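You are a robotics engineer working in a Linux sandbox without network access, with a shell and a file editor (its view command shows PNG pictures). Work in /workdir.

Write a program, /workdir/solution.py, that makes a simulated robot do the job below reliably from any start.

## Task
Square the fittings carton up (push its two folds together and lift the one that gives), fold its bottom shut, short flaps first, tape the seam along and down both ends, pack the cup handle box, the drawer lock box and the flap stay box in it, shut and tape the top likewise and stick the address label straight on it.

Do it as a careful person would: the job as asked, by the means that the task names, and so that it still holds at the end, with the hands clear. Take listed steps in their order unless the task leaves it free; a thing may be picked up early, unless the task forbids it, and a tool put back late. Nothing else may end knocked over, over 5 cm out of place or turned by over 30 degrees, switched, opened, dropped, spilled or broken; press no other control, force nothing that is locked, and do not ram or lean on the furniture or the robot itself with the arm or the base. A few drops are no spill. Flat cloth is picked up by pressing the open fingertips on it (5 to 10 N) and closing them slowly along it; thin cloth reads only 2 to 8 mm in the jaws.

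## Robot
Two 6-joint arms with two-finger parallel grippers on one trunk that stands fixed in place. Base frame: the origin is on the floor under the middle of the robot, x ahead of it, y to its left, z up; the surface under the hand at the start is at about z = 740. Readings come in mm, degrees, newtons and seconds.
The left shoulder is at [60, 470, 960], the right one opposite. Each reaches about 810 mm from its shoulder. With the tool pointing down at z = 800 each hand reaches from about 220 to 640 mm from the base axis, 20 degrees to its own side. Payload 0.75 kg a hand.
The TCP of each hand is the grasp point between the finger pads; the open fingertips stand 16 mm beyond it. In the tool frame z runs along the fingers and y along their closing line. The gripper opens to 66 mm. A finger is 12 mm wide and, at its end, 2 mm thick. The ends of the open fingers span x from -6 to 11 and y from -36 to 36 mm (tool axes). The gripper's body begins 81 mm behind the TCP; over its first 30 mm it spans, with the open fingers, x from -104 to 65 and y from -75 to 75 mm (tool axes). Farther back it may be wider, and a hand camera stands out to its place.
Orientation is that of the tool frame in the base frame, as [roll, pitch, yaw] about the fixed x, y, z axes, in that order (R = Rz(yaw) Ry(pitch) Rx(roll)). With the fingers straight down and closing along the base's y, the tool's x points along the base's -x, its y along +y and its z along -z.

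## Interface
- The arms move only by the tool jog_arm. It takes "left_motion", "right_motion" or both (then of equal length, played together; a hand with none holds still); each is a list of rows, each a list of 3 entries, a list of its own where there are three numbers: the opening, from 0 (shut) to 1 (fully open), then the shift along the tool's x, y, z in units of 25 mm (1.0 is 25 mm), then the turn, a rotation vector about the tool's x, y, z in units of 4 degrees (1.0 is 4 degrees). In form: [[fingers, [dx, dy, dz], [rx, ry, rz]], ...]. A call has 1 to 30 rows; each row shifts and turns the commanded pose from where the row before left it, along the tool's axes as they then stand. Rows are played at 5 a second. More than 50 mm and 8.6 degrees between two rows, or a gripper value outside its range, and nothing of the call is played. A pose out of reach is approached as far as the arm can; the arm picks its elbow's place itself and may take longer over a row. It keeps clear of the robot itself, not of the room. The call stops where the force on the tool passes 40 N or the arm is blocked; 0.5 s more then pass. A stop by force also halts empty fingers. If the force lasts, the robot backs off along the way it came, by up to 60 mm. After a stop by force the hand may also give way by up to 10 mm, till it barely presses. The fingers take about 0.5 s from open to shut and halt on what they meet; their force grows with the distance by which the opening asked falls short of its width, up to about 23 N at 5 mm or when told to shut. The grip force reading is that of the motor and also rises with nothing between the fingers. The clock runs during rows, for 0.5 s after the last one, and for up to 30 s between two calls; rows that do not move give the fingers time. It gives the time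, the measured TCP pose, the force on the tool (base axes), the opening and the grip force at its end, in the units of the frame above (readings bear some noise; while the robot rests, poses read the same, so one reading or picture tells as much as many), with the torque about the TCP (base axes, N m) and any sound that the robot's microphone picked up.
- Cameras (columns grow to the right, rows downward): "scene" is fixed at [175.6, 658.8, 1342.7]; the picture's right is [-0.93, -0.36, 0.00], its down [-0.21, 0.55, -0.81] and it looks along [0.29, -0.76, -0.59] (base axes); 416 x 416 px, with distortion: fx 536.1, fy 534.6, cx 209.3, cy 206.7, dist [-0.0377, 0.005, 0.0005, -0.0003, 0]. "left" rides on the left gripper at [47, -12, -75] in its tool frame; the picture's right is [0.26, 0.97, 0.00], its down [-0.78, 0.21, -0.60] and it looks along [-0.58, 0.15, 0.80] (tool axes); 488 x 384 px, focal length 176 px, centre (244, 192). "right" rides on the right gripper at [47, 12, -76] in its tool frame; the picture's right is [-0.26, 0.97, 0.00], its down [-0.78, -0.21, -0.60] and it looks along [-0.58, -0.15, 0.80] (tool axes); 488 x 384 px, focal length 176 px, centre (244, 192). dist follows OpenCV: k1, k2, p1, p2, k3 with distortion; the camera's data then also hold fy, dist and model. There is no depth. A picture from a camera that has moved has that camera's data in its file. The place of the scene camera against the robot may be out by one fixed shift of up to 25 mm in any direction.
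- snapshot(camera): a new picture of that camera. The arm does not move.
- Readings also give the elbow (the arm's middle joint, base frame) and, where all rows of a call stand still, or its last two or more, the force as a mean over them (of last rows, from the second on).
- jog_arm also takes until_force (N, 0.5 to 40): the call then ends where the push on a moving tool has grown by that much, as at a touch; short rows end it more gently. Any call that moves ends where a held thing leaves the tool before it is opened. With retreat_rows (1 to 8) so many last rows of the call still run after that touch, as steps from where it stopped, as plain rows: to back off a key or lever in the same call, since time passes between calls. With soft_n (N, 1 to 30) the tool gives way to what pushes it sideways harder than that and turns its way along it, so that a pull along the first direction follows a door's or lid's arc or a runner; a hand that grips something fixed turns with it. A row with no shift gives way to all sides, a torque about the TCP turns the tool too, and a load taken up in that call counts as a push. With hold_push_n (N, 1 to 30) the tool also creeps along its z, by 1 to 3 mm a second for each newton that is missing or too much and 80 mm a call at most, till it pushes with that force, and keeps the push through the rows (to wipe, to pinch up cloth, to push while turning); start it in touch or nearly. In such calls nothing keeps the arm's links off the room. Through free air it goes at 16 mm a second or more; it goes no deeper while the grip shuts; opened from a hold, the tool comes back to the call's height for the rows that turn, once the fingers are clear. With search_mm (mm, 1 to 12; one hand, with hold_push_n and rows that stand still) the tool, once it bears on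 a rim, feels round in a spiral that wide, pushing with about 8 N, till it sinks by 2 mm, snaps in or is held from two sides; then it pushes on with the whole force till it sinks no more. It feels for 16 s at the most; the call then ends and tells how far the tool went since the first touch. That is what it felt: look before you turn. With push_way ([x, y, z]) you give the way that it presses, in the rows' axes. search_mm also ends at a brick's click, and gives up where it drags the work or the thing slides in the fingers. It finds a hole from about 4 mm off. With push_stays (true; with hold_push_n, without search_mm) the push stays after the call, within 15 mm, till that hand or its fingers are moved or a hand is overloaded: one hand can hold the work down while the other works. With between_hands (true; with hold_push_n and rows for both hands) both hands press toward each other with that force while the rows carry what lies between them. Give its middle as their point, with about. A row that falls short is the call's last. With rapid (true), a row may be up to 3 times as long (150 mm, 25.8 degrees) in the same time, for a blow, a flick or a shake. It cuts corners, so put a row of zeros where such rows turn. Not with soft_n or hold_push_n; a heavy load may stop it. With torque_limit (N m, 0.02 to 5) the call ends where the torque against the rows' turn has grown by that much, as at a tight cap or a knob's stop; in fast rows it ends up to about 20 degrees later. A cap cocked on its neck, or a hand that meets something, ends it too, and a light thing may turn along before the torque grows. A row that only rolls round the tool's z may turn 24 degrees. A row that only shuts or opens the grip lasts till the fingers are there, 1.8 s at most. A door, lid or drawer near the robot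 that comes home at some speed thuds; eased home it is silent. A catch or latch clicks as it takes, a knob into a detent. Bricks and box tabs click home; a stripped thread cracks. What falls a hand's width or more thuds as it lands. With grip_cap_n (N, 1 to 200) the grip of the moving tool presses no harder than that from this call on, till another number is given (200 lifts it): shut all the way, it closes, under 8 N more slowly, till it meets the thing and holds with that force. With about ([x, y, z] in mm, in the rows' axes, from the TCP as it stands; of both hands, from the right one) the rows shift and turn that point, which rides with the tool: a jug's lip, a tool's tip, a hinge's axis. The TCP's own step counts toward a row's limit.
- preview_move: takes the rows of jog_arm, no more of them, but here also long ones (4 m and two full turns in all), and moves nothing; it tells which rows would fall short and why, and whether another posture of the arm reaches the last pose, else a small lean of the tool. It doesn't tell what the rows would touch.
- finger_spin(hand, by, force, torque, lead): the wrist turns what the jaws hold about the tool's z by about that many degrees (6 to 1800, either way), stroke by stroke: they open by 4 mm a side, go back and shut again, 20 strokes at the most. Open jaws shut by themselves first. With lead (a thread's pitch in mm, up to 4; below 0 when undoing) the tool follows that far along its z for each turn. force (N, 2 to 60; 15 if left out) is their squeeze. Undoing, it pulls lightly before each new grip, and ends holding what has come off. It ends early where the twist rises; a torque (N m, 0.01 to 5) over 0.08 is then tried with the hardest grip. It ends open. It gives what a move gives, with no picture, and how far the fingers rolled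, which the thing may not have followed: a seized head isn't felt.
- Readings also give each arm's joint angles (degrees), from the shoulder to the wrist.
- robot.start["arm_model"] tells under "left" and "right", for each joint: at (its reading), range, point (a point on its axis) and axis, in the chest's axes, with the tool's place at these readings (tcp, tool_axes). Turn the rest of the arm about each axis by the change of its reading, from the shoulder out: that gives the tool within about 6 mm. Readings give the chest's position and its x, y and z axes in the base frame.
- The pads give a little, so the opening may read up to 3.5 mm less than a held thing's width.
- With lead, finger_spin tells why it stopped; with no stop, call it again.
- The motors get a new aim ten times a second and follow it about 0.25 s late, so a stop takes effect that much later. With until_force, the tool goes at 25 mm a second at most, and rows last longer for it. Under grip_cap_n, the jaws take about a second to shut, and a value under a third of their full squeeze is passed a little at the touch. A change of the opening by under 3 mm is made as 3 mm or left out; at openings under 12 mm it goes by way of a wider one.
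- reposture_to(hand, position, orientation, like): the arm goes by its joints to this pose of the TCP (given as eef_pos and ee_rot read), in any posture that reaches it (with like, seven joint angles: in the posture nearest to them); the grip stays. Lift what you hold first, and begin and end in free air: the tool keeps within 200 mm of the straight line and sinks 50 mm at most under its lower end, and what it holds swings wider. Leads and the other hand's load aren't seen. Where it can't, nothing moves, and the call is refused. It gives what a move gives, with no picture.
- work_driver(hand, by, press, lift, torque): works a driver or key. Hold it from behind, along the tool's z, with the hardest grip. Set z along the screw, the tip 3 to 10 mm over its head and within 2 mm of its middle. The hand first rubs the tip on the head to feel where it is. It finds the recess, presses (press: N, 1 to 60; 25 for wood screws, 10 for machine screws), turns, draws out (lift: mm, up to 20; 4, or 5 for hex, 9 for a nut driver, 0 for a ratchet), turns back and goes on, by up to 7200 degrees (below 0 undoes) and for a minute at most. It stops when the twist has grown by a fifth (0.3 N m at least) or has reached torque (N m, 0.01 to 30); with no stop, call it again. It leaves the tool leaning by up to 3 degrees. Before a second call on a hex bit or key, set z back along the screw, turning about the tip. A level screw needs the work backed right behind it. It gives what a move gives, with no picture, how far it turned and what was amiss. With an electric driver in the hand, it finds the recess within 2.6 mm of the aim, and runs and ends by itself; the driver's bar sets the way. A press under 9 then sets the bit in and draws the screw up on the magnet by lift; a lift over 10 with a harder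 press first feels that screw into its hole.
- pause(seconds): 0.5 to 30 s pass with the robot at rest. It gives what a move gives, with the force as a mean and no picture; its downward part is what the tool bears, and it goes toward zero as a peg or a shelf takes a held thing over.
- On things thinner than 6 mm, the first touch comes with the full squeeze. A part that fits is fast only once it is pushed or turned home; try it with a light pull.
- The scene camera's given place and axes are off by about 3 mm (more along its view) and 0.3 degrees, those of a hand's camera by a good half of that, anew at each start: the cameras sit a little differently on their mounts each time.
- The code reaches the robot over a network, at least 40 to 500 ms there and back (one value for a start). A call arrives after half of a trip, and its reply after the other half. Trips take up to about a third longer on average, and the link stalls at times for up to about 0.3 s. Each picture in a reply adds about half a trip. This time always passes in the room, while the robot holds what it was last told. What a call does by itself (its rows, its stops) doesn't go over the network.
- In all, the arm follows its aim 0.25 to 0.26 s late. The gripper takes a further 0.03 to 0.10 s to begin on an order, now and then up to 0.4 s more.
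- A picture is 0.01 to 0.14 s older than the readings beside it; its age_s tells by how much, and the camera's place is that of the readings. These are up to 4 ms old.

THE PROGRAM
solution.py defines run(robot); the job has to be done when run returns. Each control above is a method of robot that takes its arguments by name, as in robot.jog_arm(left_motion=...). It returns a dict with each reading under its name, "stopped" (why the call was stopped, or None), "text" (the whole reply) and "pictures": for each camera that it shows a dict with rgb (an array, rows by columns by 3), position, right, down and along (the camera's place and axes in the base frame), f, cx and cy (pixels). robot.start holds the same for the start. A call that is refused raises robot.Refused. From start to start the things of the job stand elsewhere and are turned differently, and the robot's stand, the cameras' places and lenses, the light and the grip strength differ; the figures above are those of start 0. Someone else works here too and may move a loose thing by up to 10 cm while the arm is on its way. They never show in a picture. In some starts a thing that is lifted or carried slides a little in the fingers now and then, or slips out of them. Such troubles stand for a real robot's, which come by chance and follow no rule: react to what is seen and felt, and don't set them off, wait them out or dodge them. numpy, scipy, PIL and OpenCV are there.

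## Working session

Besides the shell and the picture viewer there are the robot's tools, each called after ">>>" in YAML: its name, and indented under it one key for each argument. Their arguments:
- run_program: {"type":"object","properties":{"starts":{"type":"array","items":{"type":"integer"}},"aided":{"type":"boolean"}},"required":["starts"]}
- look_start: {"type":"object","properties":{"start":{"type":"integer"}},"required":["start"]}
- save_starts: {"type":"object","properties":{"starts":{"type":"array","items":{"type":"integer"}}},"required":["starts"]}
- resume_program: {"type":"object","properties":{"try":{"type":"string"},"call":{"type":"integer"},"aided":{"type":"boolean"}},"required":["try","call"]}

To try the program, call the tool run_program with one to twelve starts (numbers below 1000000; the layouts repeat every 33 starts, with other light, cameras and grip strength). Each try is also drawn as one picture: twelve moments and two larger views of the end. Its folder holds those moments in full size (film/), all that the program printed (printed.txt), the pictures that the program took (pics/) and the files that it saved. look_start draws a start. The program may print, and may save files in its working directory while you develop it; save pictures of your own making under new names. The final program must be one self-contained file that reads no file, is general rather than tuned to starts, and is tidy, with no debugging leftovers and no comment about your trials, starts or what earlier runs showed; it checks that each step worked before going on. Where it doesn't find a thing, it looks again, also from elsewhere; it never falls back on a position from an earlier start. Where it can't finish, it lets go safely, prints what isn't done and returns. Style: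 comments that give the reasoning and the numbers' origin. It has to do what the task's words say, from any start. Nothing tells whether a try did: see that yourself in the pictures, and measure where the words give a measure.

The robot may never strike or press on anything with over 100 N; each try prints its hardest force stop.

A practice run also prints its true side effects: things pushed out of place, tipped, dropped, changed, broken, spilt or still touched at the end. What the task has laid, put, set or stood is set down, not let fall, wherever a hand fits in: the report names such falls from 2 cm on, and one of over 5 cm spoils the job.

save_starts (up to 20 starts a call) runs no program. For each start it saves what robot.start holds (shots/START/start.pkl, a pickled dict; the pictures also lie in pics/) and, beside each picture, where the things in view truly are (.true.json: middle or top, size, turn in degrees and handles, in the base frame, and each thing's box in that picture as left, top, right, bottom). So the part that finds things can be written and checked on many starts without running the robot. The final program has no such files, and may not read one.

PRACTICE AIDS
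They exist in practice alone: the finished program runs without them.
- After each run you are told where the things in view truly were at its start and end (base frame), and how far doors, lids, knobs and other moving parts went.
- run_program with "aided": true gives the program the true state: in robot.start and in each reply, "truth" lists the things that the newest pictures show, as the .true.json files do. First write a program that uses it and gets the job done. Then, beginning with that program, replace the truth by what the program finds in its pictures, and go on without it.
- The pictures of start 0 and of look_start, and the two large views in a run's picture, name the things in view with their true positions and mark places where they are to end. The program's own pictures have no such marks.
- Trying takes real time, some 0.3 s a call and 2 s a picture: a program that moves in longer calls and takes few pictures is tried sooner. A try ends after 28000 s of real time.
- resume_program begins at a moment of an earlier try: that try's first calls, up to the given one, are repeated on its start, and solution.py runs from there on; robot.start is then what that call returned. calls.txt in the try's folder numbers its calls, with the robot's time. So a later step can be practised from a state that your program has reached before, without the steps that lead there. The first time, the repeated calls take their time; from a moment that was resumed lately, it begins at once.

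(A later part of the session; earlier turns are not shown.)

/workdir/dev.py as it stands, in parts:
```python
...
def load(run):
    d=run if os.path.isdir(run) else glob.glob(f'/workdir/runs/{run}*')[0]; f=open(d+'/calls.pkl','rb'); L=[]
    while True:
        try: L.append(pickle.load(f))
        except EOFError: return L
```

```bash
cd /workdir; cat dev.py; cat lg.sh last.sh mont.py; cat solution.py
```

```text
"""development harness around core.py: logs calls, pictures, truth; checkpoints for resume"""
import sys,os,pickle,glob,traceback,time
sys.path.insert(0,'/workdir')
import numpy as np, cv2, core
np.set_printoptions(precision=1,suppress=True,linewidth=160)
LOG=None; TAP=None
def say(*a):
    global LOG
    if LOG is None: LOG=open('log.txt','w',buffering=1)
    print(*a,file=LOG)
class Tap:
    def __init__(s,robot,n=0):
        global TAP; TAP=s
        s.robot=robot; s.start=robot.start; s.Refused=robot.Refused; s.n=n; s.truth={}; s.fresh={}; s.out=open('calls.pkl','wb'); s.note('start',{},s.start); s.body=None
        os.makedirs('my',exist_ok=True)
    def note(s,name,k,r):
        s.fresh={t['name']:t for t in r.get('truth') or []}; s.truth.update(s.fresh)
        pickle.dump((s.n,name,k,r),s.out); s.out.flush()
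    def __getattr__(s,name):
        def f(**k):
            try: r=getattr(s.robot,name)(**k)
            except s.Refused as e: say('   REFUSED',name,e); raise
            s.n+=1; s.note(name,k,r)
            if name=='snapshot': cv2.imwrite(f"my/{s.n:03d}_{k['camera']}.png",r['pictures'][k['camera']]['rgb'][:,:,::-1])
            if r.get('stopped'): say('   STOP',r['stopped'][:110])
            for key in r:
                if 'out of reach' in key or key=='heard': say('  ',key[:24],r[key])
            return r
        return f
def line(b,arms,tag=''):
    r=b.reply
    say(f"#{TAP.n} {tag}t{r['clock']:.0f}",' | '.join(f"{a.name[0]} {a.aim.p.round().astype(int)} e{b.lag(a).round().astype(int)} F{np.round(r.get(a.name+'_mean force',r[a.name+'_wrist_force'])).astype(int)} o{b.gap(a):.0f}" for a in arms))
_move=core.Body.move
def move(s,plan,*a,**k):
    try: return _move(s,plan,*a,**k)
    finally: line(s,list(plan))
core.Body.move=move
def load(run):
    d=run if os.path.isdir(run) else glob.glob(f'/workdir/runs/{run}*')[0]; f=open(d+'/calls.pkl','rb'); L=[]
    while True:
        try: L.append(pickle.load(f))
        except EOFError: return L
#!/bin/bash
d=$(/workdir/last.sh); cat $d/log.txt | sed 's/; pe gun.*//; s/backW=[-0-9.]*; //; s/; rightW=[-0-9.]*//; s/[a-z]*[BT]=-\?0\(\.1\)\?\(; \|$\)//g' | cut -c1-200
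#!/bin/bash
ls -d /workdir/runs/[0-9]* | sort | tail -1
import sys,cv2,numpy as np
# usage: mont.py out scale cols files...
out,sc,cols=sys.argv[1],float(sys.argv[2]),int(sys.argv[3]); fs=sys.argv[4:]
ims=[]
for f in fs:
    a=cv2.imread(f); a=cv2.resize(a,None,fx=sc,fy=sc,interpolation=cv2.INTER_CUBIC if sc>1 else cv2.INTER_AREA)
    cv2.putText(a,f.split('/')[-1][:-4],(4,14),0,0.5,(0,255,255),1); ims.append(a)
H=max(a.shape[0] for a in ims); W=max(a.shape[1] for a in ims)
rows=(len(ims)+cols-1)//cols
M=np.zeros((rows*H,cols*W,3),np.uint8)
for i,a in enumerate(ims): M[i//cols*H:i//cols*H+a.shape[0],i%cols*W:i%cols*W+a.shape[1]]=a
cv2.imwrite(out,M)
import sys; sys.path.insert(0,'/workdir')
from dev import *
from core import *
SURVEY={'left':[((300,260,960),0,0,0),((400,330,970),-75,40,0),((450,150,940),-100,25,-30),((350,50,950),-10,35,0),((300,120,1000),30,20,20),((420,200,1010),-30,-12,0)],
'right':[((350,-330,980),0,5,0),((420,-470,970),60,35,0),((470,-300,950),100,25,30),((340,-220,950),15,35,0),((300,-400,1000),-25,15,-20),((400,-480,1010),20,-12,0)]}
def run(robot):
    b=Body(Tap(robot)); errs=[]
    for k in range(6):
        b.move({a:Aim(np.array(p,float),lean(heading(w),l)@turn(Z,s)) for a in b.arms for p,w,l,s in [SURVEY[a.name][k]]})
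        errs.append([(a.q.copy(),a.drift.copy(),b.joints(a)-a.q) for a in b.arms])
        for a in b.arms: b.picture(a)
    pickle.dump(errs,open('errs.pkl','wb'))
```

```bash
cd /workdir && cat lib.py; for r in 022 023 034 048 050 054 056; do echo "=== $r"; cat runs/${r}_*/solution.py; done
```

```text
import numpy as np, pickle, os, time
from scipy.spatial.transform import Rotation as Rot
np.set_printoptions(precision=2,suppress=True,linewidth=150)
HANDS=('left','right')
SH={'left':np.array([60,470,960.]),'right':np.array([60,-470,960.])}
SG={'left':-1,'right':1}
def unit(v): v=np.asarray(v,float); return v/np.linalg.norm(v)
def R_of(rpy): return Rot.from_euler('xyz',rpy,degrees=True).as_matrix()
def rot(axis,deg): return Rot.from_rotvec(unit(axis)*np.radians(deg)).as_matrix()
X,Y,Z=np.eye(3)
def frame(z,x=None,y=None):
    z=unit(z)
    if x is None: x=np.cross(y,z)
    x=np.array(x,float); x=unit(x-z*(x@z))
    return np.column_stack([x,np.cross(z,x),z])
def rx(a): c,s=np.cos(a),np.sin(a); return np.array([[1,0,0],[0,c,-s],[0,s,c]])
def ry(a): c,s=np.cos(a),np.sin(a); return np.array([[c,0,s],[0,1,0],[-s,0,c]])
def rz(a): c,s=np.cos(a),np.sin(a); return np.array([[c,-s,0],[s,c,0],[0,0,1]])
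LO=np.array([-175,-104,2,-175,-105,-175.]); HI=np.array([175,70,178,175,126,175.])
def fk(h,q,full=False):
    q=np.radians(q); s=SG[h]
    R1=rz(s*q[0]); R2=R1@ry(q[1]); el=SH[h]+R2@np.array([60,0,300.])
    R3=R2@ry(q[2]); w=el+R3[:,2]*300
    R4=R3@rz(s*q[3]); R5=R4@ry(q[4]); R6=R5@rz(s*q[5]); p=w+R6[:,2]*199.7
    if full: return p,R6,[SH[h],SH[h],el,el,w,w],[s*Z,R1[:,1],R2[:,1],s*R3[:,2],R4[:,1],s*R5[:,2]]
    return p,R6
def ik(h,p,R,near=None):
    s=SG[h]; w=np.asarray(p)-R[:,2]*199.7-SH[h]
    az=np.arctan2(w[1],w[0]); r=np.hypot(w[0],w[1]); d=np.hypot(r,w[2]); a=np.hypot(60,300)
    if d>a+300-0.01: return None
    q2=np.arctan2(r,w[2])-np.arccos((a*a+d*d-300**2)/(2*a*d))-np.arctan2(60,300)
    q3=np.pi-np.arccos((a*a+300**2-d*d)/(2*a*300))+np.arctan2(60,300)
    M=(rz(az)@ry(q2+q3)).T@R
    best=None
    for sg in (1,-1):
        q5=sg*np.arccos(np.clip(M[2,2],-1,1)); q4=np.arctan2(sg*M[1,2],sg*M[0,2]); q6=np.arctan2(sg*M[2,1],-sg*M[2,0])
        q=np.degrees([s*az,q2,q3,s*q4,q5,s*q6])
        c=np.abs(q-near).sum() if near is not None else abs(q[3])
        if best is None or c<best[0]: best=(c,q)
    return best[1]
def margin(q): return -99 if q is None else min((q-LO).min(),(HI-q).min())
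def q_of(r,h): q=r[h+'_joint angles']; return np.array(q[:2]+q[3:])
def interp(a,b,t):
    return (a[0]+(b[0]-a[0])*t, a[1]@Rot.from_rotvec(Rot.from_matrix(a[1].T@b[1]).as_rotvec()*t).as_matrix())
def tip(p,R,d=16,x=0,y=0): return np.asarray(p,float)-R@np.array([x,y,d])
def shoulder_load(h,q):
    p,R,pts,ax=fk(h,q,True); el,w=pts[2],pts[4]; rad=np.cross(ax[1],Z)
    return 9.81e-3*sum(m*((c-SH[h])@rad) for m,c in((0.8,SH[h]+(el-SH[h])*0.7),(0.75,(el+w)/2),(1.05,w+R[:,2]*66)))
OFF={27:dict(left=[-1.1,-0.3,0.1,2.1,1.0,1.2],right=[-1.4,0,-0.4,3.2,1.5,-1.6]),30:dict(left=[-.4,0,.3,1.5,-.5,3.6],right=[.6,-.1,.2,-1.6,-.1,0])}
COMP=np.array([.6,.25,.27,.5,.4,3.5])
LOG=None
def say(*a):
    global LOG
    if LOG is None: LOG=open('log.txt','w',buffering=1)
    print(*a,file=LOG)
class Bot:
    def __init__(s,robot,src=None,call=None,off=27):
        import glob
        s.robot=robot; s.r=robot.start; s.log=[]; s.off={h:np.array(OFF[off][h]) for h in HANDS}
        if src:
            L=pickle.load(open(glob.glob(f'/workdir/runs/{src}*/log.pkl')[0],'rb'))
            s.log=L[:call]; e=s.log[-1]; s.cmd=dict(e['cmd']); s.g=dict(e['g']); s.mem=e['mem']; s.aim=dict(e['aim']); s.dir=dict(e['dir']); s.q=dict(e['q'])
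            s.r=[x['r'] for x in s.log if 'left_eef_pos' in x['r']][-1]
        else:
            s.cmd={h:s.read(h) for h in HANDS}; s.g={h:1.0 for h in HANDS}; s.mem={}
            s.aim={h:s.pose(h) for h in HANDS}; s.dir={h:np.zeros(6) for h in HANDS}; s.q={h:q_of(s.r,h)+s.off[h] for h in HANDS}
        s.truth={t['name']:t for t in robot.start.get('truth',[])}
    def read(s,h): return np.array(s.r[h+'_eef_pos']),R_of(s.r[h+'_ee_rot'])
    def pose(s,h):
        q=q_of(s.r,h); p0,R0=fk(h,q); p1,R1=fk(h,q+s.off[h]); p,R=s.read(h); return p+p1-p0,R1@R0.T@R
    def call(s,name,**k):
        r=getattr(s.robot,name)(**k)
        if 'left_eef_pos' in r: s.r=r
        s.last=r
        for t in r.get('truth',[]): s.truth[t['name']]=t
        return r
    def rec(s,name,r):
        s.log.append(dict(name=name,cmd=dict(s.cmd),g=dict(s.g),mem=dict(s.mem),aim=dict(s.aim),dir=dict(s.dir),q=dict(s.q),r={k:v for k,v in r.items() if k!='pictures'}))
        pickle.dump(s.log,open('log.pkl','wb'))
    def snap(s,cam,tag=''):
        import cv2
        r=s.call('snapshot',camera=cam); s.rec('snapshot',r); p=r['pictures'][cam]
        n=len(s.log); os.makedirs('my',exist_ok=True)
        cv2.imwrite(f'my/{n:03d}_{cam}{tag}.png',p['rgb'][:,:,::-1])
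        pickle.dump(dict(pic=p,cam=cam,r={k:v for k,v in s.r.items() if k!='pictures'},truth=r.get('truth'),cmd=dict(s.cmd),off=s.off),open(f'my/{n:03d}_{cam}{tag}.pkl','wb'))
        return p
    def move(s,left=None,right=None,v=30,w=7,hold=1,quiet=False,**opt):
        """each a list of (p,R,g) waypoints in the true frame (entries may be None); lists are played together"""
        W={'left':left,'right':right}; W={h:([x] if isinstance(x,tuple) else x) for h,x in W.items() if x is not None}
        s.F=s.mem.setdefault('F',{h:np.zeros(6) for h in HANDS}); s.F=s.mem['F']=dict(s.F); F1={}; m=max(len(x) for x in W.values()); seq={h:[] for h in W}; cur={h:s.aim[h] for h in W}; g={h:s.g[h] for h in W}
        for i in range(m):
            n=1; tg={}
            for h in W:
                wp=W[h][min(i,len(W[h])-1)]; tg[h]=(np.array(cur[h][0] if wp[0] is None else wp[0],float),cur[h][1] if wp[1] is None else wp[1])
                if len(wp)>2 and wp[2] is not None: g[h]=wp[2]
                F1[h]=np.r_[wp[3] if len(wp)>3 else np.zeros(3),np.zeros(6)][:6]; F1[h][3:]=F1[h][3:] if F1[h][3:].any() else tg[h][1][:,2]*12
                n=max(n,int(np.ceil(np.linalg.norm(tg[h][0]-cur[h][0])/v)),int(np.ceil(np.degrees(Rot.from_matrix(cur[h][1].T@tg[h][1]).magnitude())/w)))
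            for h in W:
                seq[h]+=[interp(cur[h],tg[h],(k+1)/n)+(g[h],s.F[h]+(F1[h]-s.F[h])*(k+1)/n) for k in range(n)]; cur[h]=tg[h]; s.F[h]=F1[h]
        for h in W: seq[h]+=[seq[h][-1]]*hold
        N=len(next(iter(seq.values())))
        k=-30; tries=0
        while k+30<N:
            k+=30; a={}
            for h in W:
                rows=[]; p0,R0=s.cmd[h]; worst=99; low=99
                for p,R,gg,F in seq[h][k:k+30]:
                    s.aim[h]=(p,R); q=ik(h,p,R,s.q[h]); worst=min(worst,margin(q))
                    if q is None: raise RuntimeError(f'unreachable {h} {p}')
                    if q is not None:
                        low=min(low,abs(q[4]))
                        s.dir[h]=d=np.clip(s.dir[h]+(q-s.q[h])/0.4,-1,1); s.q[h]=q; T=shoulder_load(h,q)
                        e=-d*np.array([.08,.065*T+.22,.42,.2,.2,.1]); e[1]+=.065*T-.1
                        _,_,pts,ax=fk(h,q,True); at=p+R[:,2]*12
                        if len(F)==6: at=p+F[3:]
                        e-=COMP*np.array([a@np.cross((at-c)/1000,F[:3]) for c,a in zip(pts,ax)])
                        p,R=fk(h,q-s.off[h]-e)
                    rows.append([float(gg),(R0.T@(p-p0)/25).tolist(),(Rot.from_matrix(R0.T@R).as_rotvec(degrees=True)/4).tolist()]); p0,R0=p,R
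                if worst<1 or low<12: say('  !! reach',h,round(worst),'q5min',round(low),s.q[h].round())
                a[h+'_motion']=rows; s.cmd[h]=(p0,R0); s.g[h]=gg
            r=s.call('jog_arm',**a,**opt)
            if r['stopped']:
                say('  STOP',r['stopped'])
                for h in HANDS: s.sync(h)
            extra=[k for k in r if not any(k.startswith(x) for x in ('left_','right_','chest','clock','text','stopped','truth','pictures','stops so','left joints','right joints'))]
            if extra: say('  ',{k:r[k] for k in extra})
            s.rec('jog',r)
            if r['stopped']:
                if 'held thing' in r['stopped'] and tries<3 and min(r[h+'_opening'] for h in W)>3: tries+=1; k=min(k+int(r['stopped'].split('row ')[1].split()[0].strip(':'))-1,N-2)-30
                else: break
        if not quiet:
            say(f"#{len(s.log)} t={r['clock']}",' | '.join(f"{h[0]} {s.aim[h][0].round()} err {(s.pose(h)[0]-s.aim[h][0]).round(1)} a{np.degrees(Rot.from_matrix(s.pose(h)[1]@s.aim[h][1].T).magnitude()):.1f} F {np.round(r.get(h+'_mean force',r[h+'_wrist_force']))} o {r[h+'_opening']}" for h in W))
        return r
    def repost(s,h,p,R,sg,g=None):
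        q=ik(h,p,R,np.array([0,0,90,0,60*sg,0]))
        if q[4]*sg<0: q=np.array([*q[:3],(q[3]+360)%360-180,-q[4],(q[5]+360)%360-180])
        qr=q-s.off[h]; p1,R1=fk(h,qr)
        r=s.call('reposture_to',hand=h,position=p1.tolist(),orientation=Rot.from_matrix(R1).as_euler('xyz',degrees=True).tolist(),like=[qr[0],qr[1],0,*qr[2:]])
        s.cmd[h]=(p1,R1); s.aim[h]=(np.array(p,float),R); s.q[h]=q; s.rec('repost',r)
        say(f"#{len(s.log)} t={r['clock']} repost {h} want {q.round()} got {(q_of(r,h)+s.off[h]).round()} err {(s.pose(h)[0]-p).round(1)} {r['stopped']}")
    def trim(s,*hs):
        if os.environ.get('DRY'): return
        for h in hs or HANDS:
            p,R=s.pose(h); s.cmd[h]=(s.cmd[h][0]+p-s.aim[h][0],R@s.aim[h][1].T@s.cmd[h][1])
    def sync(s,h): s.cmd[h]=s.read(h); s.aim[h]=s.pose(h); s.q[h]=q_of(s.r,h)+s.off[h]
    def pause(s,t):
        r=s.call('pause',seconds=t); s.rec('pause',r); return r
    def show(s):
        o=[]
        for t in sorted(s.last.get('truth',[]),key=lambda t:t['name']):
            n=t['name']
            if 'now' in t: o.append(n.replace('fittings carton ','').replace(' flap','').replace(' bottom','B').replace(' top','T').replace(' wall','W')+'=%g'%t['now'])
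            elif n in('fittings carton','red tape gun'): o.append(f"{n[-6:]} {np.array(t['centre'])} yaw {t['yaw']} tilt {t['tilt']}")
        say('   truth:','; '.join(o))
def lean(d,t,flip=False):
    d=unit(d); t=np.radians(t); return frame(d*np.sin(t)-Z*np.cos(t),(d*np.cos(t)+Z*np.sin(t))*(1 if flip else -1))
=== 022
import sys; sys.path.insert(0,'/workdir')
from exp import *
def run(robot):
    b=Bot(robot,'020',23)
    def go(*L,**k):
        W=[squeeze(b,380,-277,*a) for a in L]; b.move(left=[w[0] for w in W],right=[w[1] for w in W],**k); b.show()
    for a in ((104,6,33),(112,12,22),(122,17,12),(132,21,6),(137,22,5,8)): go(a,v=8,w=4)
    b.snap('scene')
    for a in ((125,15,14),(112,7,28),(100,1,38),(90,0,40,0),(84,0,40,-10)): go(a,v=8,w=4)
    b.move(left=(b.aim['left'][0]+[0,40,60],None),right=(b.aim['right'][0]+[0,-40,20],None)); b.show()
    b.snap('scene')
    c,th=carton(b); c=c+Z*75
    both=lambda L,**k: b.move(**{h:[clamp_pose(h,*a) for a in L] for h in HANDS},**k)
    both([(c+Z*30,0,25,150)]); both([(c,0,15,135)],v=15); both([(c,0,15,102)],v=5,hold=2); b.show()
    both([(c+Z*90,0,15,102)],v=12); b.show()
    S=np.array([340,-150,867.])
    both([(S+Z*40,a,15,102) for a in range(0,91,15)],v=12,w=4); b.show()
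    both([(S,90,15,102)],v=6); b.show()
    both([(S,90,15,145)],v=8); b.show(); b.snap('scene')
    both([(S+Z*100,60,15,170),(S+Z*200,0,50,170)]); b.snap('scene'); b.show()
=== 023
import sys; sys.path.insert(0,'/workdir')
from exp import *
def run(robot):
    b=Bot(robot,'022',47)
    both=lambda L,**k: b.move(**{h:[clamp_pose(h,*a) for a in L] for h in HANDS},quiet=True,**k)
    S=np.array([342,-148,870.])
    both([(S,0,20,150)])
    for T in (0.5,5,25):
        both([(S,0,15,100)],v=6); b.show(); b.pause(T); both([(S,0,15,135)],v=6,hold=3); say('held',T); b.show()
    b.pause(10); b.show()
    both([(S+Z*60,0,15,150),(S+Z*180,0,15,150)])
    R=frame(-Z,-Y)
    b.move(right=([470,-290,1080],frame(X,Z),0.0),left=([380,-140,1100],lean(-Y,54+36)),hold=3); b.snap('left')
    b.move(right=([470,-290,1080],frame(X,-Y),0.0),hold=3); b.snap('left')
    b.move(right=([470,-290,1080],frame(X,-Y),1.0),hold=3); b.snap('left')
=== 034
import sys; sys.path.insert(0,'/workdir')
from exp import *
def run(robot):
    b=Bot(robot,'033',100)
    c,psi=cstate(b,(355,-115,911,135)); u=hdg(psi); n=hdg(psi-90); say(c,psi); C=np.array([c[0],c[1],920.5])
    b.move(right=(np.array([350,-500,1000.]),lean(X,0),1.0))
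    drag_gun(b,(315,-599),10,(400,-620),10); b.snap('right'); say(b.truth['red tape gun'])
    grab_gun2(b,H=np.array([400,-620,769.])); gun2(b,'right')
    b.move(right=[gunat(b,[480,-540,790],hdg(330),-80),gunat(b,[440,-480,800],hdg(30),-90),gunat(b,[450,-400,830],hdg(90),-90),gunat(b,C-u*170-Z*55,u,-90)],w=6); b.trim(); gun2(b,'scene'); b.snap('right'); b.snap('left')
    say(b.q)
=== 048
import sys; sys.path.insert(0,'/workdir')
from exp import *
def run(robot):
    b=Bot(robot,'045',148)
    c,psi=cstate(b,(349,-117,911,133))
    slide(b,c[:2],psi,(310,-150),90)
    c,psi=cstate(b,(310,-150,911,90)); say(c,psi)
    roll(b,np.r_[c[:2],866],-Z,0*Z,90,0,(310,-150))
    t=b.truth['fittings carton']; say(t); 
    W=np.array([310,-150,817.]) if os.environ.get('DRY') else np.r_[t['centre'][:2],817]
    roll(b,W,X,Z*25+X*20,90,0,(300,-20),lam1=25)
    both(b,CP,[(np.array([300,-20,1000.]),90,0,50,200)]); b.snap('scene'); b.show()
=== 050
import sys; sys.path.insert(0,'/workdir')
from exp import *
def run(robot):
    b=Bot(robot,'049',185)
    b.snap('scene'); c,psi=cstate(b,(301,-20,748,88))
    pack(b,'flap stay box',c,psi,29,36,28,20,747)
    pack(b,'cup handle box',c,psi,0,12,10,0,785)
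    b.repost('right',np.array([300,-250,990.]),lean(X,0),1); b.snap('scene'); c,psi=cstate(b,(301,-20,748,88))
    shorts(b,c,psi,839)
    c,psi=cstate(b,(301,-20,748,88))
    yawto(b,c,psi,(355,-115),135,903)
    c,psi=cstate(b,(355,-115,748,135)); say(c,psi)
    longs(b,c,psi,843)
=== 054
import sys; sys.path.insert(0,'/workdir')
from exp import *
def run(robot):
    b=Bot(robot); E=np.array([448,140,815.]); d=X; sg=SGN
    b.move(right=look(b,'right',[450,110,815],[0,-1,0.3],-Z,d=190,tilt=55))
    b.repost('left',*LP(E-d*60+Z*70,d,30,sg=sg)[:2],1)
    b.move(left=LP(E-d*25+Z*10,d,20,0.4,sg)); b.trim('left'); b.move(left=[LP(E-d*10,d,20,0.4,sg),LP(E+d*14-Z*1,d,20,0.4,sg)],v=8); lab(b); b.snap('left')
    b.move(left=LP(E+d*14-Z*1,d,20,0.0,sg),hold=5,grip_cap_n=200); lab(b); b.snap('left')
    b.move(left=LP(E-d*15+Z*5,d,20,0.0,sg),v=5); lab(b)
    b.move(left=LP(E-d*50+Z*50,d,10,0.0,sg),v=8); lab(b); b.snap('left')
SGN=1
=== 056
import sys; sys.path.insert(0,'/workdir')
from exp import *
def run(robot):
    b=Bot(robot,'054',14); d=hdg(-45); T=np.array([345,-85,747.]); RP=lean(hdg(100),35)
    b.move(right=(tip(T+d*150+Z*60,RP),RP,0.0))
    def A(th,phi,dz=0,g=0.0): return LP(T+d*100-d*100*np.cos(np.radians(th))+Z*(100*np.sin(np.radians(th))+dz),d,phi,g)
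    b.move(left=LP([390,100,900],hdg(0),30,0.0)); b.repost('left',*A(60,50,40)[:2],1); b.move(left=A(60,50,30)); b.trim(); lab(b)
    for th,phi in ((60,50),(48,50),(30,50),(15,48),(4,46)):
        b.move(left=A(th,phi),v=6); lab(b)
    b.move(right=[(tip(T+d*85+Z*28,RP),RP),(tip(T+d*85+Z*2,RP),RP,0.0,-Z*6)],v=10); lab(b,'scene')
    b.move(left=A(4,46,0,0.2),hold=3); lab(b,'left')
    b.move(left=LP(T-d*35+Z*12,d,46,0.2),v=4); lab(b,'left')
    b.move(left=LP(T-d*80+Z*80,d,46,0.2)); lab(b,'left')
    b.move(right=[(tip(T-d*10+Z,RP),RP,0.0,-Z*6)],v=10); b.move(right=(tip(T+d*40+Z*60,RP),RP)); lab(b,'right')
```

```bash
cd /workdir && cat dry.py; cat tmp/off.py; python3 - <<'E'
import pickle,numpy as np
L=pickle.load(open('tmp/lay2.pkl','rb'))
np.set_printoptions(precision=0,suppress=True,linewidth=200)
print(L[0][0]); 
for k,v in L[0][1].items(): print(k,{a:b for a,b in v.items() if a in('centre','yaw','size','handles','top','now')})
E
```

```text
"""kinematic dry run: python3 dry.py [start] [run call]"""
import sys,os,pickle,glob,runpy,copy
sys.path.insert(0,'/workdir')
from lib import *
import lib
class Fake:
    class Refused(Exception): pass
    def __init__(s,start,run=None,call=None):
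        s.start=pickle.load(open(f'/workdir/shots/{start}/start.pkl','rb')); s.pics=s.start['pictures']
        import json
        s.truth={}
        for f in glob.glob(f'/workdir/shots/{start}/pics/*.true.json'):
            for t in json.load(open(f))['things']: s.truth[t['name']]=t
        s.truth.setdefault('red tape gun',dict(name='red tape gun',centre=[404,-566,769],yaw=10,tilt=0,handles=[[315,-599,769]]))
        s.r={k:v for k,v in s.start.items() if k!='pictures'}
        s.cmd={h:(np.array(s.r[h+'_eef_pos']),R_of(s.r[h+'_ee_rot'])) for h in HANDS}
        if run:
            L=pickle.load(open(glob.glob(f'/workdir/runs/{run}*/log.pkl')[0],'rb'))[:call]; s.cmd=dict(L[-1]['cmd'])
            s.r=dict([x['r'] for x in L if 'left_eef_pos' in x['r']][-1])
            for x in L:
                for t in x['r'].get('truth') or []: s.truth[t['name']]=t
        s.r['truth']=list(s.truth.values()); s.r['stopped']=None; s.start=dict(s.r,pictures=s.pics)
        for k in list(s.r):
            if 'reach' in k or 'stops' in k or k=='arm_model': del s.r[k]
    def jog_arm(s,left_motion=None,right_motion=None,**k):
        s.r=dict(s.r)
        for h,rows in(('left',left_motion),('right',right_motion)):
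            if not rows: continue
            p,R=s.cmd[h]; q=q_of(s.r,h)
            for g,d,w in rows:
                lim=3 if k.get('rapid') else 1
                if np.linalg.norm(d)>2*lim or np.linalg.norm(w)>2.15*lim and not(np.hypot(w[0],w[1])<1e-6 and abs(w[2])<6): raise s.Refused(f'row too long {d} {w}')
                p=p+R@np.array(d)*25; R=R@Rot.from_rotvec(np.array(w)*4,degrees=True).as_matrix(); q1=ik(h,p,R,q); q=q if q1 is None else q1
            s.cmd[h]=(p,R); s.r[h+'_eef_pos']=p.tolist(); s.r[h+'_ee_rot']=Rot.from_matrix(R).as_euler('xyz',degrees=True).tolist(); s.r[h+'_joint angles']=[q[0],q[1],0,*q[2:]]
        return s.r
    def reposture_to(s,hand,position,orientation,like):
        s.r=dict(s.r); h=hand; s.cmd[h]=(np.array(position),R_of(orientation)); s.r[h+'_eef_pos']=position; s.r[h+'_ee_rot']=orientation; s.r[h+'_joint angles']=list(like); return s.r
    def pause(s,**k): return s.r
    def snapshot(s,camera): return dict(stopped=None,truth=s.r['truth'],pictures={camera:s.pics[camera]})
if __name__=='__main__':
    a=sys.argv[1:]; os.makedirs('/workdir/tmp/dry',exist_ok=True); os.chdir('/workdir/tmp/dry'); os.environ['DRY']='1'
    try: runpy.run_path('/workdir/solution.py')['run'](Fake(int(a[0]) if a else 27,*( (a[1],int(a[2])) if len(a)>1 else ())))
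    finally:
        L=open('log.txt').read().splitlines() if os.path.exists('log.txt') else []
        for i,l in enumerate(L):
            if '!!' in l: print(l,'@',L[min(i+1,len(L)-1)][:60])
        print('dry lines',len(L))
"""offline helpers"""
import sys; sys.path.insert(0,'/workdir')
import dev, core, numpy as np, cv2, time, pickle, glob, json
from core import *
class Stub:
    def __init__(s,start): s.start=start
def replay(run,upto=10**9):
    """body, list of (n,view,truth)"""
    L=dev.load(run); b=Body(Stub(L[0][3])); out=[]; T={}
    for n,name,k,r in L:
        if n>upto: break
        for t in r.get('truth') or []: T[t['name']]=t
        if 'left_eef_pos' in r: b.reply=r
        for cam,pic in (r.get('pictures') or {}).items():
            if cam!='scene':
                a=b.left if cam=='left' else b.right
                v=View(pic,a,b); v.n=n; v.truth=dict(T); v.fresh={t['name']:t for t in r.get('truth') or []}; out.append(v)
    return b,out
def mont(ims,name,cols=4,sc=1):
    ims=[cv2.resize(a,None,fx=sc,fy=sc,interpolation=cv2.INTER_AREA if sc<1 else cv2.INTER_CUBIC) for a in ims]
    ims=[np.dstack([a]*3) if a.ndim==2 else a for a in ims]
    H=max(a.shape[0] for a in ims); W=max(a.shape[1] for a in ims); M=np.zeros(((len(ims)+cols-1)//cols*H,cols*W,3),np.uint8)
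    for i,a in enumerate(ims): M[i//cols*H:i//cols*H+a.shape[0],i%cols*W:i%cols*W+a.shape[1]]=a
    cv2.imwrite('/workdir/tmp/'+name+'.png',M[:,:,::-1])
[217. 370.   0.]
fittings carton {'centre': [453.0, -187.0, 742.0], 'size': [220.0, 101.0, 4.0], 'yaw': -86.0}
cup handle box {'centre': [332.0, 166.0, 761.0], 'size': [100.0, 55.0, 42.0], 'yaw': -127.0}
fittings carton inside {'top': [409.0, -190.0, 818.0], 'size': [208.0, 138.0], 'yaw': -86.0}
drawer lock box {'centre': [278.0, 15.0, 760.0], 'size': [85.0, 52.0, 40.0], 'yaw': 169.0}
flap stay box {'centre': [446.0, 18.0, 757.0], 'size': [90.0, 45.0, 35.0], 'yaw': -38.0}
address label {'centre': [555.0, 90.0, 815.0], 'size': [76.0, 114.0, 0.0], 'yaw': -90.0}
fittings carton left bottom flap {'centre': [366.0, -157.0, 748.0], 'handles': [[338.0, -183.0, 749.0]], 'now': 0.0}
fittings carton front bottom flap {'centre': [365.0, -193.0, 742.0], 'handles': [[332.0, -159.0, 742.0]], 'now': 0.0}
fittings carton back bottom flap {'centre': [374.0, -342.0, 751.0], 'handles': [[347.0, -380.0, 751.0]], 'now': 0.0}
fittings carton left wall {'centre': [451.0, -152.0, 748.0], 'now': 2.0}
fittings carton back wall {'centre': [463.0, -336.0, 751.0], 'now': 178.0}
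label feeder {'centre': [581.0, 90.0, 777.0], 'size': [120.0, 118.0, 75.0], 'yaw': -90.0}
fittings carton left top flap {'centre': [536.0, -146.0, 748.0], 'handles': [[565.0, -144.0, 748.0]], 'now': 0.0}
fittings carton front top flap {'centre': [542.0, -181.0, 742.0], 'handles': [[571.0, -179.0, 742.0]], 'now': 0.0}
fittings carton back top flap {'centre': [552.0, -331.0, 751.0], 'handles': [[581.0, -329.0, 751.0]], 'now': 0.0}
fittings carton right bottom flap {'centre': [381.0, -377.0, 744.0], 'handles': [[349.0, -355.0, 744.0]], 'now': -0.0}
fittings carton right wall {'centre': [465.0, -372.0, 744.0], 'now': 2.0}
```

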